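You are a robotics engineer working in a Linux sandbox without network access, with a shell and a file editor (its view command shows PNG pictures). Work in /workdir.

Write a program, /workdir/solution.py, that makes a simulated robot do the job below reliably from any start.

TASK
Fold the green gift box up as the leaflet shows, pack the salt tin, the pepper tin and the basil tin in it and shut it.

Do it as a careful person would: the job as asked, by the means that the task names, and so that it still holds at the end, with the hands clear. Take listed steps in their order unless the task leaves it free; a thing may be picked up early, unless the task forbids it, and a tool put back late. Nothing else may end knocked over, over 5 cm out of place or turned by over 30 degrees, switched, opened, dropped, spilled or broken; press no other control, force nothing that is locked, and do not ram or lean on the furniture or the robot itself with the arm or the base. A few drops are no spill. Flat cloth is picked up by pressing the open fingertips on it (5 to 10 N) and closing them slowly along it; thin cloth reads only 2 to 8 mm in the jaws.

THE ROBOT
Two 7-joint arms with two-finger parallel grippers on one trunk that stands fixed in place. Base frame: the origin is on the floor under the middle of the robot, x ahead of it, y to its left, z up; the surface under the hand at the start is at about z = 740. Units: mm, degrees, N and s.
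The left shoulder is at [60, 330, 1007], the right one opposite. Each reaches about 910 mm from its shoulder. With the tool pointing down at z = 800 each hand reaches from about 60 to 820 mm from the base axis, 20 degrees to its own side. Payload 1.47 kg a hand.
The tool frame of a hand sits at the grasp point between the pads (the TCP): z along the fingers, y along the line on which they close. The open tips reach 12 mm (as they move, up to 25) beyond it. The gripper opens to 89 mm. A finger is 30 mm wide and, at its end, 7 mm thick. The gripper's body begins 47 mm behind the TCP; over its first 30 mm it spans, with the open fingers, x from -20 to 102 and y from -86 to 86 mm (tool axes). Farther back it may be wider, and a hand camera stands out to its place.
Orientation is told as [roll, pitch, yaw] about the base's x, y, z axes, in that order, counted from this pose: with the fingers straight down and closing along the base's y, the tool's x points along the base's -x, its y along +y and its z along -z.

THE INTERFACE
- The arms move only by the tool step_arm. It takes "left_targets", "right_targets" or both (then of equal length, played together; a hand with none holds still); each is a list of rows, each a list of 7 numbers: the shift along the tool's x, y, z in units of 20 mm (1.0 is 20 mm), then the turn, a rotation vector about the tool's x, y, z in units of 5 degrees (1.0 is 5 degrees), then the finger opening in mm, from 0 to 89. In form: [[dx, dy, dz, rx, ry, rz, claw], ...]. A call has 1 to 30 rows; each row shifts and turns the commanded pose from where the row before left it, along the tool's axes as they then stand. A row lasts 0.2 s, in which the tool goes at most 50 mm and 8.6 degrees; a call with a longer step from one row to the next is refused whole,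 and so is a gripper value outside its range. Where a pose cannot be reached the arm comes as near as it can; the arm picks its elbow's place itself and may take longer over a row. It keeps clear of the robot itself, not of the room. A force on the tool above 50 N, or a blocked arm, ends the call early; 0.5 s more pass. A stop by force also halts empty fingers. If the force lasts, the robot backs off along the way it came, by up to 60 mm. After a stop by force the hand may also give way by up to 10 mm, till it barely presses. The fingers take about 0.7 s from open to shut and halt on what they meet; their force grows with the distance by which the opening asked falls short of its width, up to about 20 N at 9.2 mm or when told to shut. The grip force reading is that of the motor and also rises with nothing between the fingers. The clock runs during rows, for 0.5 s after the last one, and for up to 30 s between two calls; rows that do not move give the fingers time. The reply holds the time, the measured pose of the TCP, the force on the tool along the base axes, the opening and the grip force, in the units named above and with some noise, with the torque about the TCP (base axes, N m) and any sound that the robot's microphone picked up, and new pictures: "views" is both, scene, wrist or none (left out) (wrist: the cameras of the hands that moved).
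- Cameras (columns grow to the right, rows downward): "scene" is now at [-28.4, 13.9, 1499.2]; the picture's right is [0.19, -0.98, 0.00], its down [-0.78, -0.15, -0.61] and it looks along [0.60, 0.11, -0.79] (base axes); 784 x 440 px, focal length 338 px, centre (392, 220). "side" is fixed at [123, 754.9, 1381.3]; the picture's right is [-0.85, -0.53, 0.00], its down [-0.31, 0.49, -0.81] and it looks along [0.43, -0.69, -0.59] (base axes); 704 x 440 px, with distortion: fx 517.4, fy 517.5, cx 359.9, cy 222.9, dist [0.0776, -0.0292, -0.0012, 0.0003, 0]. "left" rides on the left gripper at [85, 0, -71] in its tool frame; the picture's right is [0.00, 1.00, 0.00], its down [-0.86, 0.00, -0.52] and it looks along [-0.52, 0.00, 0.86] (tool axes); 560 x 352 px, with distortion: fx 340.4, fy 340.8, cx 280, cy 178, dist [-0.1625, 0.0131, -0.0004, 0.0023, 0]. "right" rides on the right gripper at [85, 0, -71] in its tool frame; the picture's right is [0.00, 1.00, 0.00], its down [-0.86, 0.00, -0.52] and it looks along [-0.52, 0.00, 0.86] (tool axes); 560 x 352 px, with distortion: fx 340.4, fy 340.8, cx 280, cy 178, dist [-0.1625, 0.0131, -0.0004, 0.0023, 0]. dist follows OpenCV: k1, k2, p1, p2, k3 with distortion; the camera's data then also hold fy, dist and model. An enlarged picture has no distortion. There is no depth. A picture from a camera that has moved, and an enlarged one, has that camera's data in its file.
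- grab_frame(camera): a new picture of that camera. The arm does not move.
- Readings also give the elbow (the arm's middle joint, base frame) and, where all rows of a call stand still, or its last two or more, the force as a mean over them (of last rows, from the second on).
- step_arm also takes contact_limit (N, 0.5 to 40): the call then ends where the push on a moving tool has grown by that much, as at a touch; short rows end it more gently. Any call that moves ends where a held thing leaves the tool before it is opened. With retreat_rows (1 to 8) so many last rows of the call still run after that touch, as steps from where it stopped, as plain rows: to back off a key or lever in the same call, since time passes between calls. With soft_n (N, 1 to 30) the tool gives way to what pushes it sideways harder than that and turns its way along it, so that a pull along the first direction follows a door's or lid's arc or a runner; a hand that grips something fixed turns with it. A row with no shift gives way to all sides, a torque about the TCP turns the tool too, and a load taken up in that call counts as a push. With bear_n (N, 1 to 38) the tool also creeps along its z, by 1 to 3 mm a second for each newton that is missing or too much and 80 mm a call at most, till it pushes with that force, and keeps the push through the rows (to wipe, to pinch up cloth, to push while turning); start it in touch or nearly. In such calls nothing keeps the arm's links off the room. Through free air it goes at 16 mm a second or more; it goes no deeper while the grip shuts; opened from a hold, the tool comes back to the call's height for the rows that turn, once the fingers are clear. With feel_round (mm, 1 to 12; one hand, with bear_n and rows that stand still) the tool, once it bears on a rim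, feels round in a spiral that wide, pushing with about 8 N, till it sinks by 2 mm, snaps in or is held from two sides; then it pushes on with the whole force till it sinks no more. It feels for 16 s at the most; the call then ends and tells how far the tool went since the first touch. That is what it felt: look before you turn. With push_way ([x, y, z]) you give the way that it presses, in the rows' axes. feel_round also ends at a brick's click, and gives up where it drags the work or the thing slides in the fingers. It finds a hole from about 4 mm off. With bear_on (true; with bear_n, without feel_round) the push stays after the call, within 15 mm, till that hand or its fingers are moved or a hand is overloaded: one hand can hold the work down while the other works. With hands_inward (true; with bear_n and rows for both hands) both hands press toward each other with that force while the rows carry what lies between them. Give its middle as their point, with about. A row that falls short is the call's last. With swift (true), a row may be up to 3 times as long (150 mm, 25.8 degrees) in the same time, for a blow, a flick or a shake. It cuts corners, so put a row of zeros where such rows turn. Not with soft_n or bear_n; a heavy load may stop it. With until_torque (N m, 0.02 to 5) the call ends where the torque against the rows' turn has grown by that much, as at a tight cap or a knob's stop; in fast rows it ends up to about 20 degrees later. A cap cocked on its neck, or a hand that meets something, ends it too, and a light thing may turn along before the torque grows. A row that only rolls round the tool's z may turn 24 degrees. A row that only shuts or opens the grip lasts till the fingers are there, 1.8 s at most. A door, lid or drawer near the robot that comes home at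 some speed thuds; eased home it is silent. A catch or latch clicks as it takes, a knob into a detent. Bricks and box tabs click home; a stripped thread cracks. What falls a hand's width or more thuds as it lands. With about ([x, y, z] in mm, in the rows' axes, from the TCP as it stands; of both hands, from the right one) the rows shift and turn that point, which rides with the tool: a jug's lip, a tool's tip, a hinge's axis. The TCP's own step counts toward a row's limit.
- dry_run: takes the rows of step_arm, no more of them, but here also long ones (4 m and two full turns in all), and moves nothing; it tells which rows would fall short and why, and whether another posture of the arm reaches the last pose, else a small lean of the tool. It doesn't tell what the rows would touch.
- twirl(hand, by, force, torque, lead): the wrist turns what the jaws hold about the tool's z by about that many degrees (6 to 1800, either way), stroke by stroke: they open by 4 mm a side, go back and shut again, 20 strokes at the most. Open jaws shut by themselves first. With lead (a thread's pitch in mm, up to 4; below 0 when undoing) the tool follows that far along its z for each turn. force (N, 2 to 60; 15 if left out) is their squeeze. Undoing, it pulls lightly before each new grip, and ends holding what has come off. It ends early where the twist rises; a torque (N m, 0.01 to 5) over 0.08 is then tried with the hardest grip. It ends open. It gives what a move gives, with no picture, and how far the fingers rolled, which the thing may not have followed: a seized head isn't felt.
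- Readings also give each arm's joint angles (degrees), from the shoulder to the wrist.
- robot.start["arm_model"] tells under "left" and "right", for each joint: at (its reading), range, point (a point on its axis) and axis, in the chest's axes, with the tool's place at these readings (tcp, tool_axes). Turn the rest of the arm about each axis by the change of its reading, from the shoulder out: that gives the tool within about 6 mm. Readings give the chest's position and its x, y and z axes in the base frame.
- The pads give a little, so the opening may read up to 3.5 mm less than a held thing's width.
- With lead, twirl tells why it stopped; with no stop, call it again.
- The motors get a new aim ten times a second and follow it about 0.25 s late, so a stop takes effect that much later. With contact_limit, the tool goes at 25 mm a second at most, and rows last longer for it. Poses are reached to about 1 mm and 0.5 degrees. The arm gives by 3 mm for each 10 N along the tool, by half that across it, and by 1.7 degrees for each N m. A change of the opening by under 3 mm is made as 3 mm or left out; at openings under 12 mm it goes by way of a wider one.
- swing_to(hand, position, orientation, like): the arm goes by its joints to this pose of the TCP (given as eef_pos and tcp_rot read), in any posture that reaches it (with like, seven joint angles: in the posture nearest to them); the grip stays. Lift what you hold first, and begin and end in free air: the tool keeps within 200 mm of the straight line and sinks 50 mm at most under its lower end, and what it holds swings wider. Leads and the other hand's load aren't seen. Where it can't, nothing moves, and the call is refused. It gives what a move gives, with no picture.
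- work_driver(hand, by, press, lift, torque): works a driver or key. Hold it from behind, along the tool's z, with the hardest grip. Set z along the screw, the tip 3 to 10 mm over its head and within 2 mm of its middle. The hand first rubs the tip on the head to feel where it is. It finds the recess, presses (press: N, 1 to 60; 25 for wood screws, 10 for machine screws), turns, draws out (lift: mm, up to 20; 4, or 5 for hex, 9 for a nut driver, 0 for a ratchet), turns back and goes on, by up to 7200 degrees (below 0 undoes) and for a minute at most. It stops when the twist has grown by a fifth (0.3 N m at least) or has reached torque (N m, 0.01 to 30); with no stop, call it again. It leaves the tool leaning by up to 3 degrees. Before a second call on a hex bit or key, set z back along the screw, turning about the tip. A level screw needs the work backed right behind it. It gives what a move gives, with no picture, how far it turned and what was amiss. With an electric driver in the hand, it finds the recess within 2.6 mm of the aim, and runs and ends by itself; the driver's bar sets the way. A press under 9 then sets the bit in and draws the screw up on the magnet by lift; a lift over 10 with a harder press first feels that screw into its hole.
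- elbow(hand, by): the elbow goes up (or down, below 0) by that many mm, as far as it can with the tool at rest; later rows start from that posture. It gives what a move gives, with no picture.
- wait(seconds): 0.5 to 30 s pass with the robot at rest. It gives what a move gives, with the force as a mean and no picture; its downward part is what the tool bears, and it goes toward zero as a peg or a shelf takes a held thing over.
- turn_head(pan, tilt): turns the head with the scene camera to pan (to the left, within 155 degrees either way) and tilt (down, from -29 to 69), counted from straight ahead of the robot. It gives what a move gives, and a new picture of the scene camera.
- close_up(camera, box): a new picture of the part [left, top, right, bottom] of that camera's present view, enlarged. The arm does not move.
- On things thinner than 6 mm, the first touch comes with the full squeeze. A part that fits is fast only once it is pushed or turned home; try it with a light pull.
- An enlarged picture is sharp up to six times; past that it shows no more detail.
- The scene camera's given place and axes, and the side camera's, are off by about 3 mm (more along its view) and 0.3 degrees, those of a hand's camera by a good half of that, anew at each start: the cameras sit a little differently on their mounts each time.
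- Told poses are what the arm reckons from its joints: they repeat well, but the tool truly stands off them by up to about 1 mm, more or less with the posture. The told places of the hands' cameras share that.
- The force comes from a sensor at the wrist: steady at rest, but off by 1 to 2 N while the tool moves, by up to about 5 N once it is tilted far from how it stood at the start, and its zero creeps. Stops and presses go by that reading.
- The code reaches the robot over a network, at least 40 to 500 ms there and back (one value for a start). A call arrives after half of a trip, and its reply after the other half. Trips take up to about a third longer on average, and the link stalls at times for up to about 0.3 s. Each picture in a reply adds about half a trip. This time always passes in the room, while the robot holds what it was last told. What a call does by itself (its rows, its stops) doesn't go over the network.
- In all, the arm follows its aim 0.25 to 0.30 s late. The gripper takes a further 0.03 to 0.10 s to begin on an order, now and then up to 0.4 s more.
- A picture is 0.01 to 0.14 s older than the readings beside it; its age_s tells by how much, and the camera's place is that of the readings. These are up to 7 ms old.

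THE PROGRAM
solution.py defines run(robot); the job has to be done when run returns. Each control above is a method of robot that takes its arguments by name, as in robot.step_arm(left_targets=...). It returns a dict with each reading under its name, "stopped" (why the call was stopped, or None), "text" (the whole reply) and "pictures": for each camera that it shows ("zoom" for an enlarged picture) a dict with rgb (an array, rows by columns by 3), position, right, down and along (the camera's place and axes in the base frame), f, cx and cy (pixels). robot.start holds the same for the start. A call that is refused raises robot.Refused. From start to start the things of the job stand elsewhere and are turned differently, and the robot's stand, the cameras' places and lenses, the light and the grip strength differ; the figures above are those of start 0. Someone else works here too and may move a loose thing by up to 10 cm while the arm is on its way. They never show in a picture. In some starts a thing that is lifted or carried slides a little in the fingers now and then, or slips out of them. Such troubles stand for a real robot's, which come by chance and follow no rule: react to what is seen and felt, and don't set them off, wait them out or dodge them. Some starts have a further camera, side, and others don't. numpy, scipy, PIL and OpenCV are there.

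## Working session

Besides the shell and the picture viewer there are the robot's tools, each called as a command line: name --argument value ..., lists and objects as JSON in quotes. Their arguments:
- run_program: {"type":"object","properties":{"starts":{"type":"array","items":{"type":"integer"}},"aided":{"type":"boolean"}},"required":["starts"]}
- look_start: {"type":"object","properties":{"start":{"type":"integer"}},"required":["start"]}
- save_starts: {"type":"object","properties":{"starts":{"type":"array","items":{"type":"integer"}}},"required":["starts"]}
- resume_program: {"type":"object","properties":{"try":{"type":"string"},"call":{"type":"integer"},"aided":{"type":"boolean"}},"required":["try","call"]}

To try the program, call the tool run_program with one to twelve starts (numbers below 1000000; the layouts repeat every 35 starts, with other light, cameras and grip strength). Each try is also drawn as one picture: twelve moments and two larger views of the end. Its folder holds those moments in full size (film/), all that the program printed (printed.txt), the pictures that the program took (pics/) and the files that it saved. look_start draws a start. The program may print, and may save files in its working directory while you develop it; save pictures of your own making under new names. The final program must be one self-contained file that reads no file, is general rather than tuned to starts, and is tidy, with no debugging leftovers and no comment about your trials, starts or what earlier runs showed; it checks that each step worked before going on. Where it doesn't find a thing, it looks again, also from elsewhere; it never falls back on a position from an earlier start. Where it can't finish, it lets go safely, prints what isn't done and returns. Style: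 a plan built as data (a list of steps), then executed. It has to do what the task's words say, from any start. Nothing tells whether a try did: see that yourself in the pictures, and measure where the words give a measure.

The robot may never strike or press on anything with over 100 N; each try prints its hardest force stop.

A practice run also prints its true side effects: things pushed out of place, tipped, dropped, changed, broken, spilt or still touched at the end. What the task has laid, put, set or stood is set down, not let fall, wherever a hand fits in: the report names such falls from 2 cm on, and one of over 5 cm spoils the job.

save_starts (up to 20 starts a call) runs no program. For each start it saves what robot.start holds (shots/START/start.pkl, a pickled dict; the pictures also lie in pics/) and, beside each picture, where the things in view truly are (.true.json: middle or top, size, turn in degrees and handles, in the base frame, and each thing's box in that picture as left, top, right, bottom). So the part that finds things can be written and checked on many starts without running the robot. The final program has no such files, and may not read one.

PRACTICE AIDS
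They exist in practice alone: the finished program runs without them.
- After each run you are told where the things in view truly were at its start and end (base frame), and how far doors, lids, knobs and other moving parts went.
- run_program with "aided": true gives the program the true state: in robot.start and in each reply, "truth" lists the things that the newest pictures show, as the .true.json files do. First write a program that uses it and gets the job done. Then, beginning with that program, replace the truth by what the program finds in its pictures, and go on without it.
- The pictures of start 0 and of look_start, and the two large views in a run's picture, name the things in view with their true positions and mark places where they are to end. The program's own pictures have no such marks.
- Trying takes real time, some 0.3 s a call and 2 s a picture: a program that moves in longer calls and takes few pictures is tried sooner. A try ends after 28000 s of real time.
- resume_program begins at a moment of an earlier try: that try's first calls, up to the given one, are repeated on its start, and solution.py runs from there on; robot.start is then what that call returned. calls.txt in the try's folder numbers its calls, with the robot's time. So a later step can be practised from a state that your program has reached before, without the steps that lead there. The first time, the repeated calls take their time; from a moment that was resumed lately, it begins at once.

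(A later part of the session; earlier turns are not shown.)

run_program --starts '[87,157,123,74,105,115,110,116,141,143,152,154]' --aided true

```text
start 87: the program ran to its end; ended at 209 s after 121 calls; force stops 0; side effects: none; picture: runs/096_start87/film.png
truly, at the start (base frame, mm): green gift box middle [495.0, 134.0, 741.0], turned -106.0 degrees; salt tin middle [329.0, 372.0, 749.0], turned -136.0 degrees; green gift box inside top [499.0, 133.0, 743.0], turned -106.0 degrees; pepper tin middle [633.0, -155.0, 749.0], turned -141.0 degrees; basil tin middle [359.0, -103.0, 749.0], turned 96.0 degrees; green gift box right inner wall middle [443.0, -48.0, 741.0], turned to 0.0 degrees (shut 90.0, open 0.0); green gift box right wall top middle [452.0, -15.0, 741.0], turned to 0.0 degrees (shut 90.0, open 0.0); green gift box left front ear middle [445.0, 262.0, 741.0], turned to -0.0 degrees (shut 90.0, open 0.0); green gift box right outer wall middle [462.0, 19.0, 741.0], turned to -0.0 degrees (shut 90.0, open 0.0); green gift box front wall middle [413.0, 158.0, 741.0], turned to 0.0 degrees (shut 90.0, open 0.0); green gift box right back ear middle [546.0, 6.0, 741.0], turned to 0.0 degrees (shut 90.0, open 0.0); green gift box right front ear middle [384.0, 53.0, 741.0], turned to -0.0 degrees (shut 90.0, open 0.0); green gift box left outer wall middle [529.0, 249.0, 741.0], turned to -0.0 degrees (shut 90.0, open 0.0); green gift box left wall top middle [538.0, 283.0, 741.0], turned to 0.0 degrees (shut 90.0, open 0.0); green gift box left inner wall middle [548.0, 316.0, 741.0], turned to 0.0 degrees (shut 90.0, open 0.0); green gift box right lid wing middle [630.0, -9.0, 741.0], turned to 0.0 degrees (shut 90.0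, open 0.0)
truly, at the end (base frame, mm): green gift box middle [376.0, 48.0, 742.0], turned -92.0 degrees; salt tin middle [329.0, 372.0, 749.0], turned -136.0 degrees; green gift box inside top [380.0, 48.0, 743.0], turned -92.0 degrees; pepper tin middle [633.0, -155.0, 749.0], turned -141.0 degrees; basil tin middle [358.0, -236.0, 749.0], turned -180.0 degrees; green gift box left inner wall middle [384.0, 237.0, 742.0], turned to -0.0 degrees (shut 90.0, open 0.0); green gift box left wall top middle [382.0, 202.0, 742.0], turned to 0.0 degrees (shut 90.0, open 0.0); green gift box left outer wall middle [381.0, 168.0, 742.0], turned to 0.1 degrees (shut 90.0, open 0.0); green gift box left back ear middle [465.0, 153.0, 742.0], turned to 0.0 degrees (shut 90.0, open 0.0); green gift box right inner wall middle [369.0, -141.0, 742.0], turned to -0.0 degrees (shut 90.0, open 0.0); green gift box left lid wing middle [550.0, 141.0, 742.0], turned to 0.1 degrees (shut 90.0, open 0.0); green gift box left front ear middle [297.0, 160.0, 742.0], turned to 0.4 degrees (shut 90.0, open 0.0); green gift box right wall top middle [371.0, -107.0, 742.0], turned to 0.0 degrees (shut 90.0, open 0.0); green gift box right back ear middle [456.0, -64.0, 742.0], turned to 0.6 degrees (shut 90.0, open 0.0); green gift box right outer wall middle [372.0, -72.0, 742.0], turned to 0.0 degrees (shut 90.0, open 0.0); lunch box lid middle [547.0, -630.0, 759.0], turned -90.0 degrees
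truly, parts that move: green gift box right inner wall turns from 90 (shut) to 0 (open) degrees: 0 at the start, 0 to 0 on the way, -0 at the end; green gift box right wall top turns from 90 (shut) to 0 (open) degrees: 0 at the start, 0 to 0 on the way, 0 at the end; green gift box left front ear turns from 90 (shut) to 0 (open) degrees: -0 at the start, -0 to 0.4 on the way, 0.4 at the end; green gift box right outer wall turns from 90 (shut) to 0 (open) degrees: -0 at the start, -0 to -0 on the way, 0 at the end; green gift box front wall turns from 90 (shut) to 0 (open) degrees: 0 at the start, 0 to 0 on the way, -0 at the end; green gift box right back ear turns from 90 (shut) to 0 (open) degrees: 0 at the start, 0 to 0.6 on the way, 0.6 at the end; green gift box right front ear turns from 90 (shut) to 0 (open) degrees: -0 at the start, -0 to -0 on the way, 0 at the end; green gift box left outer wall turns from 90 (shut) to 0 (open) degrees: -0 at the start, -0 to 0.1 on the way, 0.1 at the end
ok 121

start 157: the program ran to its end; ended at 157 s after 95 calls; force stops 0; side effects: none; picture: runs/096_start157/film.png
truly, at the start (base frame, mm): green gift box middle [495.0, 134.0, 741.0], turned -106.0 degrees; salt tin middle [329.0, 372.0, 749.0], turned -136.0 degrees; green gift box inside top [499.0, 133.0, 743.0], turned -106.0 degrees; pepper tin middle [633.0, -155.0, 749.0], turned -141.0 degrees; basil tin middle [359.0, -103.0, 749.0], turned 96.0 degrees; green gift box right inner wall middle [443.0, -48.0, 741.0], turned to 0.0 degrees (shut 90.0, open 0.0); green gift box right wall top middle [452.0, -15.0, 741.0], turned to 0.0 degrees (shut 90.0, open 0.0); green gift box left front ear middle [445.0, 262.0, 741.0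], turned to -0.0 degrees (shut 90.0, open 0.0); green gift box right outer wall middle [462.0, 19.0, 741.0], turned to -0.0 degrees (shut 90.0, open 0.0); green gift box right front ear middle [384.0, 53.0, 741.0], turned to -0.0 degrees (shut 90.0, open 0.0); green gift box front wall middle [413.0, 158.0, 741.0], turned to 0.0 degrees (shut 90.0, open 0.0); green gift box left outer wall middle [529.0, 249.0, 741.0], turned to -0.0 degrees (shut 90.0, open 0.0); green gift box left wall top middle [538.0, 283.0, 741.0], turned to 0.0 degrees (shut 90.0, open 0.0); green gift box right back ear middle [546.0, 6.0, 741.0], turned to 0.0 degrees (shut 90.0, open 0.0); green gift box left inner wall middle [548.0, 316.0, 741.0], turned to 0.0 degrees (shut 90.0, open 0.0); green gift box left back ear middle [606.0, 215.0, 741.0], turned to 0.0 degrees (shut 90.0, open 0.0)
truly, at the end (base frame, mm): green gift box middle [376.0, 48.0, 742.0], turned -92.0 degrees; salt tin middle [329.0, 372.0, 749.0], turned -136.0 degrees; green gift box inside top [380.0, 48.0, 743.0], turned -92.0 degrees; pepper tin middle [633.0, -155.0, 749.0], turned -141.0 degrees; basil tin middle [360.0, -238.0, 749.0], turned 180.0 degrees; green gift box left inner wall middle [384.0, 237.0, 742.0], turned to 0.0 degrees (shut 90.0, open 0.0); green gift box left wall top middle [383.0, 203.0, 742.0], turned to 0.0 degrees (shut 90.0, open 0.0); green gift box left outer wall middle [381.0, 168.0, 742.0], turned to 0.0 degrees (shut 90.0, open 0.0); green gift box left back ear middle [465.0, 153.0, 742.0], turned to 0.0 degrees (shut 90.0, open 0.0); green gift box right inner wall middle [369.0, -141.0, 742.0], turned to 0.0 degrees (shut 90.0, open 0.0); green gift box left lid wing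 middle [550.0, 141.0, 742.0], turned to 0.0 degrees (shut 90.0, open 0.0); green gift box left front ear middle [297.0, 160.0, 742.0], turned to 1.0 degrees (shut 90.0, open 0.0); green gift box right wall top middle [370.0, -107.0, 742.0], turned to 0.1 degrees (shut 90.0, open 0.0); green gift box right back ear middle [456.0, -64.0, 742.0], turned to 0.7 degrees (shut 90.0, open 0.0); green gift box right outer wall middle [371.0, -72.0, 742.0], turned to -0.0 degrees (shut 90.0, open 0.0); lunch box lid middle [547.0, -630.0, 759.0], turned -90.0 degrees
truly, parts that move: green gift box right inner wall turns from 90 (shut) to 0 (open) degrees: 0 at the start, 0 to 0 on the way, 0 at the end; green gift box right wall top turns from 90 (shut) to 0 (open) degrees: 0 at the start, 0 to 0.1 on the way, 0.1 at the end; green gift box left front ear turns from 90 (shut) to 0 (open) degrees: -0 at the start, -0 to 1 on the way, 1 at the end; green gift box right outer wall turns from 90 (shut) to 0 (open) degrees: -0 at the start, -0 to -0 on the way, -0 at the end; green gift box right front ear turns from 90 (shut) to 0 (open) degrees: -0 at the start, -0 to -0 on the way, 0 at the end; green gift box front wall turns from 90 (shut) to 0 (open) degrees: 0 at the start, 0 to 0 on the way, -0 at the end; green gift box left outer wall turns from 90 (shut) to 0 (open) degrees: -0 at the start, -0 to -0 on the way, 0 at the end; green gift box left wall top turns from 90 (shut) to 0 (open) degrees: 0 at the start, 0 to 0 on the way, 0 at the end
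ok 95

start 123: the program ran to its end; ended at 140 s after 77 calls; force stops 0; side effects: none; picture: runs/096_start123/film.png
truly, at the start (base frame, mm): green gift box middle [473.0, -99.0, 741.0], turned -79.0 degrees; salt tin middle [448.0, 224.0, 749.0], turned 63.0 degrees; green gift box inside top [477.0, -98.0, 743.0], turned -79.0 degrees; pepper tin middle [523.0, -402.0, 749.0], turned -147.0 degrees; basil tin middle [676.0, -296.0, 749.0], turned 156.0 degrees; green gift box left inner wall middle [438.0, 87.0, 741.0], turned to 0.0 degrees (shut 90.0, open 0.0); green gift box left wall top middle [444.0, 53.0, 741.0], turned to 0.0 degrees (shut 90.0, open 0.0); green gift box left outer wall middle [451.0, 19.0, 741.0], turned to -0.0 degrees (shut 90.0, open 0.0); green gift box right inner wall middle [508.0, -285.0, 741.0], turned to 0.0 degrees (shut 90.0, open 0.0); green gift box left back ear middle [536.0, 24.0, 741.0], turned to 0.0 degrees (shut 90.0, open 0.0); green gift box right wall top middle [502.0, -251.0, 741.0], turned to 0.0 degrees (shut 90.0, open 0.0); green gift box left front ear middle [370.0, -8.0, 741.0], turned to -0.0 degrees (shut 90.0, open 0.0); green gift box right front ear middle [410.0, -221.0, 741.0], turned to -0.0 degrees (shut 90.0, open 0.0); green gift box right outer wall middle [495.0, -217.0, 741.0], turned to -0.0 degrees (shut 90.0, open 0.0); green gift box left lid wing middle [621.0, 31.0, 741.0], turned to 0.0 degrees (shut 90.0, open 0.0); green gift box back wall middle [557.0, -83.0, 741.0], turned to -0.0 degrees (shut 90.0, open 0.0)
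truly, at the end (base frame, mm): green gift box middle [424.0, -52.0, 742.0], turned -92.0 degrees; salt tin middle [448.0, 224.0, 749.0], turned 63.0 degrees; green gift box inside top [428.0, -53.0, 743.0], turned -92.0 degrees; pepper tin middle [523.0, -402.0, 749.0], turned -147.0 degrees; basil tin middle [676.0, -296.0, 749.0], turned 156.0 degrees; green gift box right inner wall middle [417.0, -241.0, 742.0], turned to -0.0 degrees (shut 90.0, open 0.0); green gift box right wall top middle [418.0, -207.0, 742.0], turned to 0.1 degrees (shut 90.0, open 0.0); green gift box right outer wall middle [420.0, -172.0, 742.0], turned to 0.0 degrees (shut 90.0, open 0.0); green gift box right back ear middle [504.0, -164.0, 742.0], turned to 0.5 degrees (shut 90.0, open 0.0); green gift box left inner wall middle [432.0, 136.0, 742.0], turned to 0.0 degrees (shut 90.0, open 0.0); green gift box right front ear middle [336.0, -158.0, 742.0], turned to 0.0 degrees (shut 90.0, open 0.0); green gift box right lid wing middle [590.0, -159.0, 742.0], turned to 0.0 degrees (shut 90.0, open 0.0); green gift box left wall top middle [430.0, 102.0, 742.0], turned to 0.0 degrees (shut 90.0, open 0.0); green gift box left outer wall middle [429.0, 67.0, 742.0], turned to -0.0 degrees (shut 90.0, open 0.0); green gift box back wall middle [510.0, -56.0, 742.0], turned to -0.0 degrees (shut 90.0, open 0.0); green gift box left front ear middle [345.0, 59.0, 742.0], turned to 1.3 degrees (shut 90.0, open 0.0)
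truly, parts that move: green gift box left inner wall turns from 90 (shut) to 0 (open) degrees: 0 at the start, 0 to 0 on the way, 0 at the end; green gift box left wall top turns from 90 (shut) to 0 (open) degrees: 0 at the start, 0 to 0 on the way, 0 at the end; green gift box left outer wall turns from 90 (shut) to 0 (open) degrees: -0 at the start, -0 to -0 on the way, -0 at the end; green gift box right inner wall turns from 90 (shut) to 0 (open) degrees: 0 at the start, 0 to 0 on the way, -0 at the end; green gift box left back ear turns from 90 (shut) to 0 (open) degrees: 0 at the start, 0 to 0 on the way, 0 at the end; green gift box right wall top turns from 90 (shut) to 0 (open) degrees: 0 at the start, 0 to 0.1 on the way, 0.1 at the end; green gift box left front ear turns from 90 (shut) to 0 (open) degrees: -0 at the start, -0 to 1.3 on the way, 1.3 at the end; green gift box right front ear turns from 90 (shut) to 0 (open) degrees: -0 at the start, -0 to -0 on the way, 0 at the end
ok 77

start 74: the program ran to its end; ended at 257 s after 137 calls; force stops 0; side effects: none; picture: runs/096_start74/film.png
truly, at the start (base frame, mm): green gift box middle [516.0, 43.0, 741.0], turned -33.0 degrees; salt tin middle [458.0, 357.0, 749.0], turned 99.0 degrees; green gift box inside top [518.0, 46.0, 743.0], turned -33.0 degrees; pepper tin middle [570.0, -216.0, 749.0], turned 127.0 degrees; basil tin middle [444.0, -220.0, 749.0], turned -122.0 degrees; green gift box left back ear middle [471.0, 173.0, 741.0], turned to 0.0 degrees (shut 90.0, open 0.0); green gift box left wall top middle [386.0, 128.0, 741.0], turned to -0.0 degrees (shut 90.0, open 0.0); green gift box left outer wall middle [415.0, 109.0, 741.0], turned to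 -0.0 degrees (shut 90.0, open 0.0); green gift box left inner wall middle [357.0, 146.0, 741.0], turned to 0.0 degrees (shut 90.0, open 0.0); green gift box left lid wing middle [525.0, 240.0, 741.0], turned to 0.0 degrees (shut 90.0, open 0.0); green gift box back wall middle [563.0, 115.0, 741.0], turned to -0.0 degrees (shut 90.0, open 0.0); green gift box left front ear middle [379.0, 32.0, 741.0], turned to -0.0 degrees (shut 90.0, open 0.0); green gift box lid middle [608.0, 185.0, 741.0], turned to -0.0 degrees (shut 90.0, open 0.0); green gift box front wall middle [469.0, -28.0, 741.0], turned to 0.0 degrees (shut 90.0, open 0.0); green gift box right front ear middle [561.0, -87.0, 741.0], turned to -0.0 degrees (shut 90.0, open 0.0); green gift box tuck flap middle [652.0, 252.0, 741.0], turned to -0.0 degrees (shut 90.0, open 0.0)
truly, at the end (base frame, mm): green gift box middle [425.0, 49.0, 742.0], turned -88.0 degrees; salt tin middle [458.0, 357.0, 749.0], turned 99.0 degrees; green gift box inside top [429.0, 49.0, 743.0], turned -88.0 degrees; pepper tin middle [577.0, -246.0, 749.0], turned 180.0 degrees; basil tin middle [442.0, -237.0, 749.0], turned 0.0 degrees; green gift box left inner wall middle [418.0, 238.0, 742.0], turned to -0.0 degrees (shut 90.0, open 0.0); green gift box left wall top middle [419.0, 204.0, 742.0], turned to 0.1 degrees (shut 90.0, open 0.0); green gift box left outer wall middle [421.0, 169.0, 742.0], turned to 0.0 degrees (shut 90.0, open 0.0); green gift box left back ear middle [505.0, 161.0, 742.0], turned to 0.6 degrees (shut 90.0, open 0.0); green gift box right inner wall middle [431.0, -140.0, 742.0], turned to -0.0 degrees (shut 90.0, open 0.0); green gift box left front ear middle [337.0, 155.0, 742.0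], turned to 0.0 degrees (shut 90.0, open 0.0); green gift box right wall top middle [430.0, -106.0, 742.0], turned to 0.0 degrees (shut 90.0, open 0.0); green gift box left lid wing middle [591.0, 155.0, 742.0], turned to 0.0 degrees (shut 90.0, open 0.0); green gift box right outer wall middle [429.0, -71.0, 742.0], turned to 0.0 degrees (shut 90.0, open 0.0); green gift box right back ear middle [513.0, -57.0, 742.0], turned to 0.0 degrees (shut 90.0, open 0.0); green gift box right front ear middle [344.0, -63.0, 742.0], turned to 1.1 degrees (shut 90.0, open 0.0)
truly, parts that move: green gift box left back ear turns from 90 (shut) to 0 (open) degrees: 0 at the start, 0 to 0.6 on the way, 0.6 at the end; green gift box left wall top turns from 90 (shut) to 0 (open) degrees: -0 at the start, -0 to 0.1 on the way, 0.1 at the end; green gift box left outer wall turns from 90 (shut) to 0 (open) degrees: -0 at the start, -0 to -0 on the way, 0 at the end; green gift box left inner wall turns from 90 (shut) to 0 (open) degrees: 0 at the start, 0 to 0 on the way, -0 at the end; green gift box left lid wing turns from 90 (shut) to 0 (open) degrees: 0 at the start, 0 to 0 on the way, 0 at the end; green gift box back wall turns from 90 (shut) to 0 (open) degrees: -0 at the start, -0 to -0 on the way, -0 at the end; green gift box left front ear turns from 90 (shut) to 0 (open) degrees: -0 at the start, -0 to -0 on the way, 0 at the end; green gift box lid turns from 90 (shut) to 0 (open) degrees: -0 at the start, -0 to -0 on the way, 0 at the end
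ok 137

start 105: the program ran to its end; ended at 189 s after 87 calls; force stops 0; side effects: none; picture: runs/096_start105/film.png
truly, at the start (base frame, mm): green gift box middle [633.0, 2.0, 741.0], turned 40.0 degrees; salt tin middle [478.0, 387.0, 749.0], turned -159.0 degrees; green gift box inside top [631.0, 5.0, 743.0], turned 40.0 degrees; pepper tin middle [525.0, -264.0, 749.0], turned 123.0 degrees; basil tin middle [675.0, -268.0, 749.0], turned -125.0 degrees; green gift box tuck flap middle [471.0, 192.0, 741.0], turned to -0.0 degrees (shut 90.0, open 0.0); green gift box left lid wing middle [447.0, 66.0, 741.0], turned to 0.0 degrees (shut 90.0, open 0.0); green gift box lid middle [523.0, 131.0, 741.0], turned to -0.0 degrees (shut 90.0, open 0.0); green gift box left back ear middle [496.0, -5.0, 741.0], turned to 0.0 degrees (shut 90.0, open 0.0); green gift box back wall middle [578.0, 67.0, 741.0], turned to -0.0 degrees (shut 90.0, open 0.0); green gift box right lid wing middle [599.0, 196.0, 741.0], turned to 0.0 degrees (shut 90.0, open 0.0); green gift box right back ear middle [661.0, 136.0, 741.0], turned to 0.0 degrees (shut 90.0, open 0.0); green gift box left outer wall middle [542.0, -76.0, 741.0], turned to -0.0 degrees (shut 90.0, open 0.0); green gift box left inner wall middle [489.0, -121.0, 741.0], turned to 0.0 degrees (shut 90.0, open 0.0); green gift box left wall top middle [515.0, -99.0, 741.0], turned to 0.0 degrees (shut 90.0, open 0.0); green gift box right outer wall middle [725.0, 80.0, 741.0], turned to -0.0 degrees (shut 90.0, open 0.0)
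truly, at the end (base frame, mm): green gift box middle [576.0, -17.0, 742.0], turned -44.0 degrees; salt tin middle [478.0, 387.0, 749.0], turned -159.0 degrees; green gift box inside top [579.0, -15.0, 743.0], turned -44.0 degrees; pepper tin middle [525.0, -264.0, 749.0], turned 123.0 degrees; basil tin middle [675.0, -268.0, 749.0], turned -125.0 degrees; green gift box left inner wall middle [440.0, 114.0, 742.0], turned to 0.0 degrees (shut 90.0, open 0.0); green gift box right front ear middle [596.0, -153.0, 742.0], turned to -0.0 degrees (shut 90.0, open 0.0); green gift box left lid wing middle [622.0, 174.0, 742.0], turned to 0.0 degrees (shut 90.0, open 0.0); green gift box left back ear middle [556.0, 119.0, 742.0], turned to 0.0 degrees (shut 90.0, open 0.0); green gift box left wall top middle [465.0, 90.0, 742.0], turned to 0.1 degrees (shut 90.0, open 0.0); green gift box front wall middle [517.0, -79.0, 742.0], turned to -0.0 degrees (shut 90.0, open 0.0); green gift box left outer wall middle [490.0, 66.0, 742.0], turned to -0.0 degrees (shut 90.0, open 0.0); green gift box right outer wall middle [662.0, -101.0, 742.0], turned to 0.0 degrees (shut 90.0, open 0.0); green gift box right wall top middle [687.0, -125.0, 742.0], turned to 0.1 degrees (shut 90.0, open 0.0); green gift box right inner wall middle [712.0, -149.0, 742.0], turned to -0.0 degrees (shut 90.0, open 0.0); green gift box left front ear middle [439.0, -2.0, 742.0], turned to 0.0 degrees (shut 90.0, open 0.0)
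truly, parts that move: green gift box tuck flap turns from 90 (shut) to 0 (open) degrees: -0 at the start, -0 to -0 on the way, 0 at the end; green gift box left lid wing turns from 90 (shut) to 0 (open) degrees: 0 at the start, 0 to 0 on the way, 0 at the end; green gift box lid turns from 90 (shut) to 0 (open) degrees: -0 at the start, -0 to -0 on the way, 0 at the end; green gift box left back ear turns from 90 (shut) to 0 (open) degrees: 0 at the start, 0 to 0.1 on the way, 0 at the end; green gift box back wall turns from 90 (shut) to 0 (open) degrees: -0 at the start, -0 to -0 on the way, -0 at the end; green gift box right lid wing turns from 90 (shut) to 0 (open) degrees: 0 at the start, 0 to 0 on the way, 0 at the end; green gift box right back ear turns from 90 (shut) to 0 (open) degrees: 0 at the start, 0 to 0 on the way, 0 at the end; green gift box left outer wall turns from 90 (shut) to 0 (open) degrees: -0 at the start, -0 to -0 on the way, -0 at the end
Not done: 2 turn the blank square

start 115: the program ran to its end; ended at 196 s after 85 calls; force stops 0; side effects: none; picture: runs/096_start115/film.png
truly, at the start (base frame, mm): green gift box middle [628.0, 2.0, 741.0], turned 54.0 degrees; salt tin middle [501.0, 272.0, 749.0], turned -4.0 degrees; green gift box inside top [625.0, 4.0, 743.0], turned 54.0 degrees; pepper tin middle [535.0, -314.0, 749.0], turned 77.0 degrees; basil tin middle [739.0, -298.0, 749.0], turned 158.0 degrees; green gift box tuck flap middle [427.0, 149.0, 741.0], turned to -0.0 degrees (shut 90.0, open 0.0); green gift box lid middle [491.0, 102.0, 741.0], turned to -0.0 degrees (shut 90.0, open 0.0); green gift box right lid wing middle [551.0, 183.0, 741.0], turned to 0.0 degrees (shut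 90.0, open 0.0); green gift box left lid wing middle [432.0, 21.0, 741.0], turned to 0.0 degrees (shut 90.0, open 0.0); green gift box back wall middle [559.0, 52.0, 741.0], turned to -0.0 degrees (shut 90.0, open 0.0); green gift box left inner wall middle [516.0, -151.0, 741.0], turned to 0.0 degrees (shut 90.0, open 0.0); green gift box right back ear middle [625.0, 139.0, 741.0], turned to 0.0 degrees (shut 90.0, open 0.0); green gift box left wall top middle [536.0, -123.0, 741.0], turned to 0.0 degrees (shut 90.0, open 0.0); green gift box left back ear middle [496.0, -36.0, 741.0], turned to 0.0 degrees (shut 90.0, open 0.0); green gift box left outer wall middle [557.0, -95.0, 741.0], turned to -0.0 degrees (shut 90.0, open 0.0); green gift box left front ear middle [631.0, -136.0, 741.0], turned to -0.0 degrees (shut 90.0, open 0.0)
truly, at the end (base frame, mm): green gift box middle [561.0, -52.0, 742.0], turned -60.0 degrees; salt tin middle [501.0, 272.0, 749.0], turned -4.0 degrees; green gift box inside top [565.0, -50.0, 743.0], turned -60.0 degrees; pepper tin middle [535.0, -314.0, 749.0], turned 77.0 degrees; basil tin middle [739.0, -298.0, 749.0], turned 158.0 degrees; green gift box right front ear middle [542.0, -188.0, 742.0], turned to -0.0 degrees (shut 90.0, open 0.0); green gift box left inner wall middle [467.0, 112.0, 742.0], turned to 0.0 degrees (shut 90.0, open 0.0); green gift box right inner wall middle [655.0, -216.0, 742.0], turned to -0.0 degrees (shut 90.0, open 0.0); green gift box front wall middle [487.0, -95.0, 742.0], turned to -0.0 degrees (shut 90.0, open 0.0); green gift box right wall top middle [638.0, -187.0, 742.0], turned to 0.1 degrees (shut 90.0, open 0.0); green gift box right outer wall middle [621.0, -156.0,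 742.0], turned to 0.0 degrees (shut 90.0, open 0.0); green gift box left wall top middle [484.0, 82.0, 742.0], turned to 0.1 degrees (shut 90.0, open 0.0); green gift box left back ear middle [580.0, 84.0, 742.0], turned to 0.0 degrees (shut 90.0, open 0.0); green gift box left outer wall middle [502.0, 52.0, 742.0], turned to -0.0 degrees (shut 90.0, open 0.0); green gift box left lid wing middle [659.0, 119.0, 742.0], turned to 0.0 degrees (shut 90.0, open 0.0); green gift box left front ear middle [434.0, 0.0, 742.0], turned to 0.0 degrees (shut 90.0, open 0.0)
truly, parts that move: green gift box tuck flap turns from 90 (shut) to 0 (open) degrees: -0 at the start, -0 to -0 on the way, 0 at the end; green gift box lid turns from 90 (shut) to 0 (open) degrees: -0 at the start, -0 to -0 on the way, 0 at the end; green gift box right lid wing turns from 90 (shut) to 0 (open) degrees: 0 at the start, 0 to 0 on the way, 0 at the end; green gift box left lid wing turns from 90 (shut) to 0 (open) degrees: 0 at the start, 0 to 0 on the way, 0 at the end; green gift box back wall turns from 90 (shut) to 0 (open) degrees: -0 at the start, -0 to -0 on the way, -0 at the end; green gift box left inner wall turns from 90 (shut) to 0 (open) degrees: 0 at the start, 0 to 0 on the way, 0 at the end; green gift box right back ear turns from 90 (shut) to 0 (open) degrees: 0 at the start, 0 to 0 on the way, 0 at the end; green gift box left wall top turns from 90 (shut) to 0 (open) degrees: 0 at the start, 0 to 0.1 on the way, 0.1 at the end
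Not done: 2 turn the blank square

start 110: the program ran to its end; ended at 228 s after 141 calls; force stops 0; side effects: none; picture: runs/096_start110/film.png
truly, at the start (base frame, mm): green gift box middle [469.0, -56.0, 741.0], turned -101.0 degrees; salt tin middle [376.0, 243.0, 749.0], turned -24.0 degrees; green gift box inside top [472.0, -57.0, 743.0], turned -101.0 degrees; pepper tin middle [341.0, -255.0, 749.0], turned 132.0 degrees; basil tin middle [599.0, -263.0, 749.0], turned 136.0 degrees; green gift box left inner wall middle [503.0, 129.0, 741.0], turned to 0.0 degrees (shut 90.0, open 0.0); green gift box left wall top middle [497.0, 96.0, 741.0], turned to 0.0 degrees (shut 90.0, open 0.0); green gift box left front ear middle [406.0, 66.0, 741.0], turned to -0.0 degrees (shut 90.0, open 0.0); green gift box left outer wall middle [491.0, 62.0, 741.0], turned to -0.0 degrees (shut 90.0, open 0.0); green gift box right inner wall middle [434.0, -242.0, 741.0], turned to 0.0 degrees (shut 90.0, open 0.0); green gift box right wall top middle [440.0, -209.0, 741.0], turned to 0.0 degrees (shut 90.0, open 0.0); green gift box left back ear middle [571.0, 35.0, 741.0], turned to 0.0 degrees (shut 90.0, open 0.0); green gift box right outer wall middle [446.0, -174.0, 741.0], turned to -0.0 degrees (shut 90.0, open 0.0); green gift box front wall middle [385.0, -41.0, 741.0], turned to 0.0 degrees (shut 90.0, open 0.0); green gift box right back ear middle [531.0, -179.0, 741.0], turned to 0.0 degrees (shut 90.0, open 0.0); green gift box right front ear middle [366.0, -148.0, 741.0], turned to -0.0 degrees (shut 90.0, open 0.0)
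truly, at the end (base frame, mm): green gift box middle [378.0, -4.0, 742.0], turned -92.0 degrees; salt tin middle [374.0, 280.0, 749.0], turned 0.0 degrees; green gift box inside top [382.0, -4.0, 743.0], turned -92.0 degrees; pepper tin middle [378.0, -319.0, 749.0], turned -180.0 degrees; basil tin middle [599.0, -263.0, 749.0], turned 136.0 degrees; green gift box right inner wall middle [371.0, -193.0, 742.0], turned to 0.0 degrees (shut 90.0, open 0.0); green gift box left inner wall middle [386.0, 185.0, 742.0], turned to 0.0 degrees (shut 90.0, open 0.0); green gift box right wall top middle [372.0, -158.0, 742.0], turned to 0.1 degrees (shut 90.0, open 0.0); green gift box left wall top middle [385.0, 151.0, 742.0], turned to 0.0 degrees (shut 90.0, open 0.0); green gift box right back ear middle [458.0, -116.0, 742.0], turned to 0.0 degrees (shut 90.0, open 0.0); green gift box right outer wall middle [373.0, -124.0, 742.0], turned to -0.0 degrees (shut 90.0, open 0.0); green gift box left outer wall middle [383.0, 116.0, 742.0], turned to 0.0 degrees (shut 90.0, open 0.0); green gift box left back ear middle [467.0, 102.0, 742.0], turned to 0.0 degrees (shut 90.0, open 0.0); green gift box right lid wing middle [544.0, -111.0, 742.0], turned to 0.0 degrees (shut 90.0, open 0.0); green gift box left front ear middle [299.0, 109.0, 742.0], turned to 0.0 degrees (shut 90.0, open 0.0); green gift box left lid wing middle [552.0, 90.0, 742.0], turned to 0.0 degrees (shut 90.0, open 0.0)
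truly, parts that move: green gift box left inner wall turns from 90 (shut) to 0 (open) degrees: 0 at the start, 0 to 0 on the way, 0 at the end; green gift box left wall top turns from 90 (shut) to 0 (open) degrees: 0 at the start, 0 to 0 on the way, 0 at the end; green gift box left front ear turns from 90 (shut) to 0 (open) degrees: -0 at the start, -0 to 0.1 on the way, 0 at the end; green gift box left outer wall turns from 90 (shut) to 0 (open) degrees: -0 at the start, -0 to -0 on the way, 0 at the end; green gift box right inner wall turns from 90 (shut) to 0 (open) degrees: 0 at the start, 0 to 0 on the way, 0 at the end; green gift box right wall top turns from 90 (shut) to 0 (open) degrees: 0 at the start, 0 to 0.1 on the way, 0.1 at the end; green gift box left back ear turns from 90 (shut) to 0 (open) degrees: 0 at the start, 0 to 0 on the way, 0 at the end; green gift box right outer wall turns from 90 (shut) to 0 (open) degrees: -0 at the start, -0 to -0 on the way, -0 at the end
ok 141

start 116: the program ran to its end; ended at 229 s after 118 calls; force stops 0; side effects: none; picture: runs/096_start116/film.png
truly, at the start (base frame, mm): green gift box middle [468.0, 97.0, 741.0], turned -53.0 degrees; salt tin middle [381.0, 329.0, 749.0], turned -8.0 degrees; green gift box inside top [471.0, 99.0, 743.0], turned -53.0 degrees; pepper tin middle [424.0, -156.0, 749.0], turned 138.0 degrees; basil tin middle [457.0, -289.0, 749.0], turned 93.0 degrees; green gift box left back ear middle [469.0, 234.0, 741.0], turned to 0.0 degrees (shut 90.0, open 0.0); green gift box left outer wall middle [395.0, 193.0, 741.0], turned to -0.0 degrees (shut 90.0, open 0.0); green gift box left wall top middle [374.0, 220.0, 741.0], turned to 0.0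 degrees (shut 90.0, open 0.0); green gift box back wall middle [536.0, 148.0, 741.0], turned to -0.0 degrees (shut 90.0, open 0.0); green gift box left inner wall middle [354.0, 248.0, 741.0], turned to 0.0 degrees (shut 90.0, open 0.0); green gift box left lid wing middle [543.0, 279.0, 741.0], turned to 0.0 degrees (shut 90.0, open 0.0); green gift box left front ear middle [335.0, 133.0, 741.0], turned to -0.0 degrees (shut 90.0, open 0.0); green gift box lid middle [603.0, 199.0, 741.0], turned to -0.0 degrees (shut 90.0, open 0.0); green gift box front wall middle [399.0, 46.0, 741.0], turned to 0.0 degrees (shut 90.0, open 0.0); green gift box right back ear middle [600.0, 60.0, 741.0], turned to 0.0 degrees (shut 90.0, open 0.0); green gift box tuck flap middle [667.0, 247.0, 741.0], turned to -0.0 degrees (shut 90.0, open 0.0)
truly, at the end (base frame, mm): green gift box middle [378.0, 23.0, 742.0], turned -87.0 degrees; salt tin middle [381.0, 329.0, 749.0], turned -8.0 degrees; green gift box inside top [382.0, 23.0, 743.0], turned -87.0 degrees; pepper tin middle [365.0, -256.0, 749.0], turned -180.0 degrees; basil tin middle [457.0, -289.0, 749.0], turned 93.0 degrees; green gift box left inner wall middle [369.0, 212.0, 742.0], turned to -0.0 degrees (shut 90.0, open 0.0); green gift box left wall top middle [371.0, 178.0, 742.0], turned to 0.1 degrees (shut 90.0, open 0.0); green gift box right inner wall middle [387.0, -166.0, 742.0], turned to 0.0 degrees (shut 90.0, open 0.0); green gift box left back ear middle [457.0, 136.0, 742.0], turned to 0.0 degrees (shut 90.0, open 0.0); green gift box left outer wall middle [372.0, 143.0, 742.0], turned to -0.0 degrees (shut 90.0, open 0.0); green gift box right wall top middle [386.0, -132.0, 742.0], turned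 to 0.0 degrees (shut 90.0, open 0.0); green gift box left lid wing middle [543.0, 131.0, 742.0], turned to 0.0 degrees (shut 90.0, open 0.0); green gift box right outer wall middle [384.0, -97.0, 742.0], turned to 0.0 degrees (shut 90.0, open 0.0); green gift box right back ear middle [467.0, -81.0, 742.0], turned to 0.1 degrees (shut 90.0, open 0.0); green gift box left front ear middle [289.0, 128.0, 742.0], turned to 0.0 degrees (shut 90.0, open 0.0); green gift box right front ear middle [299.0, -89.0, 742.0], turned to 0.0 degrees (shut 90.0, open 0.0)
truly, parts that move: green gift box left back ear turns from 90 (shut) to 0 (open) degrees: 0 at the start, 0 to 0.7 on the way, 0 at the end; green gift box left outer wall turns from 90 (shut) to 0 (open) degrees: -0 at the start, -0 to -0 on the way, -0 at the end; green gift box left wall top turns from 90 (shut) to 0 (open) degrees: 0 at the start, 0 to 0.1 on the way, 0.1 at the end; green gift box back wall turns from 90 (shut) to 0 (open) degrees: -0 at the start, -0 to -0 on the way, 0 at the end; green gift box left inner wall turns from 90 (shut) to 0 (open) degrees: 0 at the start, 0 to 0 on the way, -0 at the end; green gift box left lid wing turns from 90 (shut) to 0 (open) degrees: 0 at the start, 0 to 0 on the way, 0 at the end; green gift box left front ear turns from 90 (shut) to 0 (open) degrees: -0 at the start, -0 to -0 on the way, 0 at the end; green gift box lid turns from 90 (shut) to 0 (open) degrees: -0 at the start, -0 to -0 on the way, 0 at the end
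ok 118

start 141: the program ran to its end; ended at 143 s after 77 calls; force stops 0; side effects: none; picture: runs/096_start141/film.png
truly, at the start (base frame, mm): green gift box middle [528.0, 142.0, 741.0], turned -97.0 degrees; salt tin middle [709.0, 337.0, 749.0], turned -150.0 degrees; green gift box inside top [532.0, 142.0, 743.0], turned -97.0 degrees; pepper tin middle [610.0, -196.0, 749.0], turned -70.0 degrees; basil tin middle [698.0, -133.0, 749.0], turned 119.0 degrees; green gift box right inner wall middle [504.0, -46.0, 741.0], turned to 0.0 degrees (shut 90.0, open 0.0); green gift box right wall top middle [508.0, -12.0, 741.0], turned to 0.0 degrees (shut 90.0, open 0.0); green gift box front wall middle [443.0, 153.0, 741.0], turned to 0.0 degrees (shut 90.0, open 0.0); green gift box right outer wall middle [513.0, 23.0, 741.0], turned to -0.0 degrees (shut 90.0, open 0.0); green gift box left front ear middle [458.0, 261.0, 741.0], turned to -0.0 degrees (shut 90.0, open 0.0); green gift box right front ear middle [431.0, 45.0, 741.0], turned to -0.0 degrees (shut 90.0, open 0.0); green gift box left outer wall middle [543.0, 261.0, 741.0], turned to -0.0 degrees (shut 90.0, open 0.0); green gift box right back ear middle [598.0, 23.0, 741.0], turned to 0.0 degrees (shut 90.0, open 0.0); green gift box left wall top middle [548.0, 296.0, 741.0], turned to 0.0 degrees (shut 90.0, open 0.0); green gift box left inner wall middle [552.0, 330.0, 741.0], turned to 0.0 degrees (shut 90.0, open 0.0); green gift box back wall middle [613.0, 131.0, 741.0], turned to -0.0 degrees (shut 90.0, open 0.0)
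truly, at the end (base frame, mm): green gift box middle [476.0, 48.0, 742.0], turned -93.0 degrees; salt tin middle [709.0, 337.0, 749.0], turned -150.0 degrees; green gift box inside top [480.0, 48.0, 743.0], turned -93.0 degrees; pepper tin middle [610.0, -196.0, 749.0], turned -70.0 degrees; basil tin middle [698.0, -133.0, 749.0], turned 119.0 degrees; green gift box left inner wall middle [485.0, 237.0, 742.0], turned to 0.0 degrees (shut 90.0, open 0.0); green gift box left wall top middle [483.0, 202.0, 742.0], turned to 0.0 degrees (shut 90.0, open 0.0); green gift box left outer wall middle [482.0, 168.0, 742.0], turned to 0.0 degrees (shut 90.0, open 0.0); green gift box left front ear middle [397.0, 160.0, 742.0], turned to 0.2 degrees (shut 90.0, open 0.0); green gift box right inner wall middle [468.0, -141.0, 742.0], turned to 0.0 degrees (shut 90.0, open 0.0); green gift box left back ear middle [565.0, 153.0, 742.0], turned to 0.0 degrees (shut 90.0, open 0.0); green gift box right wall top middle [470.0, -107.0, 742.0], turned to 0.0 degrees (shut 90.0, open 0.0); green gift box right outer wall middle [471.0, -72.0, 742.0], turned to -0.0 degrees (shut 90.0, open 0.0); green gift box right front ear middle [388.0, -57.0, 742.0], turned to 0.0 degrees (shut 90.0, open 0.0); green gift box left lid wing middle [650.0, 140.0, 742.0], turned to 0.0 degrees (shut 90.0, open 0.0); green gift box front wall middle [391.0, 51.0, 742.0], turned to -0.0 degrees (shut 90.0, open 0.0)
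truly, parts that move: green gift box right inner wall turns from 90 (shut) to 0 (open) degrees: 0 at the start, 0 to 0 on the way, 0 at the end; green gift box right wall top turns from 90 (shut) to 0 (open) degrees: 0 at the start, 0 to 0 on the way, 0 at the end; green gift box front wall turns from 90 (shut) to 0 (open) degrees: 0 at the start, 0 to 0 on the way, -0 at the end; green gift box right outer wall turns from 90 (shut) to 0 (open) degrees: -0 at the start, -0 to -0 on the way, -0 at the end; green gift box left front ear turns from 90 (shut) to 0 (open) degrees: -0 at the start, -0 to 0.2 on the way, 0.2 at the end; green gift box right front ear turns from 90 (shut) to 0 (open) degrees: -0 at the start, -0 to -0 on the way, 0 at the end; green gift box left outer wall turns from 90 (shut) to 0 (open) degrees: -0 at the start, -0 to -0 on the way, 0 at the end; green gift box right back ear turns from 90 (shut) to 0 (open) degrees: 0 at the start, 0 to 0 on the way, 0 at the end
ok 77

start 143: the program ran to its end; ended at 261 s after 133 calls; force stops 0; side effects: none; picture: runs/096_start143/film.png
truly, at the start (base frame, mm): green gift box middle [604.0, 56.0, 741.0], turned 167.0 degrees; salt tin middle [568.0, 242.0, 749.0], turned 45.0 degrees; green gift box inside top [603.0, 52.0, 743.0], turned 167.0 degrees; pepper tin middle [529.0, -367.0, 749.0], turned -86.0 degrees; basil tin middle [745.0, -308.0, 749.0], turned 163.0 degrees; green gift box right wall top middle [453.0, 90.0, 741.0], turned to -0.0 degrees (shut 90.0, open 0.0); green gift box right inner wall middle [419.0, 97.0, 741.0], turned to 0.0 degrees (shut 90.0, open 0.0); green gift box right outer wall middle [487.0, 82.0, 741.0], turned to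 -0.0 degrees (shut 90.0, open 0.0); green gift box right front ear middle [516.0, 162.0, 741.0], turned to -0.0 degrees (shut 90.0, open 0.0); green gift box right back ear middle [479.0, -2.0, 741.0], turned to 0.0 degrees (shut 90.0, open 0.0); green gift box front wall middle [623.0, 139.0, 741.0], turned to 0.0 degrees (shut 90.0, open 0.0); green gift box tuck flap middle [548.0, -188.0, 741.0], turned to -0.0 degrees (shut 90.0, open 0.0); green gift box right lid wing middle [469.0, -88.0, 741.0], turned to 0.0 degrees (shut 90.0, open 0.0); green gift box back wall middle [585.0, -28.0, 741.0], turned to -0.0 degrees (shut 90.0, open 0.0); green gift box lid middle [566.0, -110.0, 741.0], turned to -0.0 degrees (shut 90.0, open 0.0); green gift box left front ear middle [728.0, 113.0, 741.0], turned to -0.0 degrees (shut 90.0, open 0.0)
truly, at the end (base frame, mm): green gift box middle [475.0, -26.0, 742.0], turned -92.0 degrees; salt tin middle [561.0, 268.0, 749.0], turned 0.0 degrees; green gift box inside top [479.0, -26.0, 743.0], turned -92.0 degrees; pepper tin middle [529.0, -367.0, 749.0], turned -86.0 degrees; basil tin middle [745.0, -308.0, 749.0], turned 163.0 degrees; green gift box right inner wall middle [468.0, -215.0, 742.0], turned to -0.0 degrees (shut 90.0, open 0.0); green gift box right wall top middle [469.0, -181.0, 742.0], turned to -0.0 degrees (shut 90.0, open 0.0); green gift box left inner wall middle [482.0, 163.0, 742.0], turned to -0.0 degrees (shut 90.0, open 0.0); green gift box right outer wall middle [470.0, -146.0, 742.0], turned to 0.0 degrees (shut 90.0, open 0.0); green gift box left wall top middle [480.0, 129.0, 742.0], turned to 0.1 degrees (shut 90.0, open 0.0); green gift box right front ear middle [387.0, -132.0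, 742.0], turned to 0.0 degrees (shut 90.0, open 0.0); green gift box right back ear middle [555.0, -138.0, 742.0], turned to 0.2 degrees (shut 90.0, open 0.0); green gift box left outer wall middle [479.0, 94.0, 742.0], turned to 0.0 degrees (shut 90.0, open 0.0); green gift box left front ear middle [395.0, 86.0, 742.0], turned to 0.7 degrees (shut 90.0, open 0.0); green gift box left back ear middle [563.0, 80.0, 742.0], turned to 0.0 degrees (shut 90.0, open 0.0); green gift box right lid wing middle [640.0, -132.0, 742.0], turned to 0.0 degrees (shut 90.0, open 0.0)
truly, parts that move: green gift box right wall top turns from 90 (shut) to 0 (open) degrees: -0 at the start, -0 to -0 on the way, -0 at the end; green gift box right inner wall turns from 90 (shut) to 0 (open) degrees: 0 at the start, 0 to 0 on the way, -0 at the end; green gift box right outer wall turns from 90 (shut) to 0 (open) degrees: -0 at the start, -0 to -0 on the way, 0 at the end; green gift box right front ear turns from 90 (shut) to 0 (open) degrees: -0 at the start, -0 to -0 on the way, 0 at the end; green gift box right back ear turns from 90 (shut) to 0 (open) degrees: 0 at the start, 0 to 0.2 on the way, 0.2 at the end; green gift box front wall turns from 90 (shut) to 0 (open) degrees: 0 at the start, 0 to 0 on the way, -0 at the end; green gift box tuck flap turns from 90 (shut) to 0 (open) degrees: -0 at the start, -0 to -0 on the way, -0 at the end; green gift box right lid wing turns from 90 (shut) to 0 (open) degrees: 0 at the start, 0 to 0 on the way, 0 at the end
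ok 133

start 152: the program ran to its end; ended at 248 s after 135 calls; force stops 0; side effects: none; picture: runs/096_start152/film.png
truly, at the start (base frame, mm): green gift box middle [561.0, 48.0, 741.0], turned -37.0 degrees; salt tin middle [457.0, 231.0, 749.0], turned -25.0 degrees; green gift box inside top [563.0, 52.0, 743.0], turned -37.0 degrees; pepper tin middle [722.0, -286.0, 749.0], turned 45.0 degrees; basil tin middle [455.0, -413.0, 749.0], turned -82.0 degrees; green gift box left wall top middle [437.0, 141.0, 741.0], turned to 0.0 degrees (shut 90.0, open 0.0); green gift box left outer wall middle [465.0, 120.0, 741.0], turned to -0.0 degrees (shut 90.0, open 0.0); green gift box left inner wall middle [409.0, 161.0, 741.0], turned to 0.0 degrees (shut 90.0, open 0.0); green gift box left front ear middle [424.0, 46.0, 741.0], turned to -0.0 degrees (shut 90.0, open 0.0); green gift box left back ear middle [524.0, 181.0, 741.0], turned to 0.0 degrees (shut 90.0, open 0.0); green gift box front wall middle [510.0, -20.0, 741.0], turned to 0.0 degrees (shut 90.0, open 0.0); green gift box back wall middle [612.0, 117.0, 741.0], turned to -0.0 degrees (shut 90.0, open 0.0); green gift box left lid wing middle [582.0, 244.0, 741.0], turned to 0.0 degrees (shut 90.0, open 0.0); green gift box right front ear middle [598.0, -84.0, 741.0], turned to -0.0 degrees (shut 90.0, open 0.0); green gift box lid middle [662.0, 185.0, 741.0], turned to -0.0 degrees (shut 90.0, open 0.0); green gift box right outer wall middle [657.0, -23.0, 741.0], turned to -0.0 degrees (shut 90.0, open 0.0)
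truly, at the end (base frame, mm): green gift box middle [428.0, -27.0, 742.0], turned -87.0 degrees; salt tin middle [463.0, 256.0, 749.0], turned 0.0 degrees; green gift box inside top [432.0, -27.0, 743.0], turned -87.0 degrees; pepper tin middle [722.0, -286.0, 749.0], turned 45.0 degrees; basil tin middle [455.0, -413.0, 749.0], turned -82.0 degrees; green gift box right inner wall middle [437.0, -216.0, 742.0], turned to -0.0 degrees (shut 90.0, open 0.0); green gift box right wall top middle [435.0, -181.0, 742.0], turned to 0.0 degrees (shut 90.0, open 0.0); green gift box left inner wall middle [420.0, 162.0, 742.0], turned to 0.0 degrees (shut 90.0, open 0.0); green gift box right outer wall middle [434.0, -147.0, 742.0], turned to -0.0 degrees (shut 90.0, open 0.0); green gift box left wall top middle [421.0, 128.0, 742.0], turned to 0.1 degrees (shut 90.0, open 0.0); green gift box right front ear middle [349.0, -139.0, 742.0], turned to 0.5 degrees (shut 90.0, open 0.0); green gift box right back ear middle [517.0, -132.0, 742.0], turned to 0.1 degrees (shut 90.0, open 0.0); green gift box left outer wall middle [423.0, 93.0, 742.0], turned to -0.0 degrees (shut 90.0, open 0.0); green gift box left back ear middle [507.0, 86.0, 742.0], turned to 0.3 degrees (shut 90.0, open 0.0); green gift box right lid wing middle [602.0, -119.0, 742.0], turned to 0.1 degrees (shut 90.0, open 0.0); green gift box left front ear middle [339.0, 78.0, 742.0], turned to 0.0 degrees (shut 90.0, open 0.0)
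truly, parts that move: green gift box left wall top turns from 90 (shut) to 0 (open) degrees: 0 at the start, 0 to 0.1 on the way, 0.1 at the end; green gift box left outer wall turns from 90 (shut) to 0 (open) degrees: -0 at the start, -0 to -0 on the way, -0 at the end; green gift box left inner wall turns from 90 (shut) to 0 (open) degrees: 0 at the start, 0 to 0 on the way, 0 at the end; green gift box left front ear turns from 90 (shut) to 0 (open) degrees: -0 at the start, -0 to -0 on the way, 0 at the end; green gift box left back ear turns from 90 (shut) to 0 (open) degrees: 0 at the start, 0 to 0.3 on the way, 0.3 at the end; green gift box front wall turns from 90 (shut) to 0 (open) degrees: 0 at the start, 0 to 0 on the way, -0 at the end; green gift box back wall turns from 90 (shut) to 0 (open) degrees: -0 at the start, -0 to -0 on the way, -0 at the end; green gift box left lid wing turns from 90 (shut) to 0 (open) degrees: 0 at the start, 0 to 0 on the way, 0 at the end
ok 135

start 154: the program ran to its end; ended at 145 s after 83 calls; force stops 0; side effects: none; picture: runs/096_start154/film.png
truly, at the start (base frame, mm): green gift box middle [569.0, 35.0, 741.0], turned -99.0 degrees; salt tin middle [443.0, 321.0, 749.0], turned 96.0 degrees; green gift box inside top [573.0, 34.0, 743.0], turned -99.0 degrees; pepper tin middle [631.0, -245.0, 749.0], turned 132.0 degrees; basil tin middle [789.0, -235.0, 749.0], turned -109.0 degrees; green gift box left front ear middle [504.0, 156.0, 741.0], turned to -0.0 degrees (shut 90.0, open 0.0); green gift box right inner wall middle [539.0, -152.0, 741.0], turned to 0.0 degrees (shut 90.0, open 0.0); green gift box front wall middle [485.0, 49.0, 741.0], turned to 0.0 degrees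 (shut 90.0, open 0.0); green gift box right wall top middle [545.0, -118.0, 741.0], turned to 0.0 degrees (shut 90.0, open 0.0); green gift box left outer wall middle [589.0, 153.0, 741.0], turned to -0.0 degrees (shut 90.0, open 0.0); green gift box left wall top middle [594.0, 188.0, 741.0], turned to 0.0 degrees (shut 90.0, open 0.0); green gift box left inner wall middle [600.0, 222.0, 741.0], turned to 0.0 degrees (shut 90.0, open 0.0); green gift box right outer wall middle [550.0, -83.0, 741.0], turned to -0.0 degrees (shut 90.0, open 0.0); green gift box right back ear middle [635.0, -86.0, 741.0], turned to 0.0 degrees (shut 90.0, open 0.0); green gift box right front ear middle [469.0, -59.0, 741.0], turned to -0.0 degrees (shut 90.0, open 0.0); green gift box left back ear middle [670.0, 129.0, 741.0], turned to 0.0 degrees (shut 90.0, open 0.0)
truly, at the end (base frame, mm): green gift box middle [476.0, 47.0, 742.0], turned -92.0 degrees; salt tin middle [443.0, 325.0, 749.0], turned 0.0 degrees; green gift box inside top [480.0, 47.0, 743.0], turned -92.0 degrees; pepper tin middle [631.0, -245.0, 749.0], turned 132.0 degrees; basil tin middle [789.0, -235.0, 749.0], turned -109.0 degrees; green gift box left inner wall middle [482.0, 236.0, 742.0], turned to -0.0 degrees (shut 90.0, open 0.0); green gift box left wall top middle [481.0, 202.0, 742.0], turned to 0.0 degrees (shut 90.0, open 0.0); green gift box left outer wall middle [480.0, 167.0, 742.0], turned to 0.0 degrees (shut 90.0, open 0.0); green gift box left front ear middle [396.0, 159.0, 742.0], turned to 0.3 degrees (shut 90.0, open 0.0); green gift box right inner wall middle [469.0, -142.0, 742.0], turned to 0.0 degrees (shut 90.0, open 0.0); green gift box left back ear middle [564.0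, 153.0, 742.0], turned to 0.0 degrees (shut 90.0, open 0.0); green gift box right wall top middle [470.0, -107.0, 742.0], turned to 0.0 degrees (shut 90.0, open 0.0); green gift box right outer wall middle [471.0, -73.0, 742.0], turned to -0.0 degrees (shut 90.0, open 0.0); green gift box right front ear middle [388.0, -58.0, 742.0], turned to 0.0 degrees (shut 90.0, open 0.0); green gift box left lid wing middle [649.0, 141.0, 742.0], turned to 0.0 degrees (shut 90.0, open 0.0); green gift box front wall middle [390.0, 50.0, 741.0], turned to -0.0 degrees (shut 90.0, open 0.0)
truly, parts that move: green gift box left front ear turns from 90 (shut) to 0 (open) degrees: -0 at the start, -0 to 1.2 on the way, 0.3 at the end; green gift box right inner wall turns from 90 (shut) to 0 (open) degrees: 0 at the start, 0 to 0 on the way, 0 at the end; green gift box front wall turns from 90 (shut) to 0 (open) degrees: 0 at the start, 0 to 0 on the way, -0 at the end; green gift box right wall top turns from 90 (shut) to 0 (open) degrees: 0 at the start, 0 to 0 on the way, 0 at the end; green gift box left outer wall turns from 90 (shut) to 0 (open) degrees: -0 at the start, -0 to 0.1 on the way, 0 at the end; green gift box left wall top turns from 90 (shut) to 0 (open) degrees: 0 at the start, 0 to 0 on the way, 0 at the end; green gift box left inner wall turns from 90 (shut) to 0 (open) degrees: 0 at the start, 0 to 0 on the way, -0 at the end; green gift box right outer wall turns from 90 (shut) to 0 (open) degrees: -0 at the start, -0 to -0 on the way, -0 at the end
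ok 83
```

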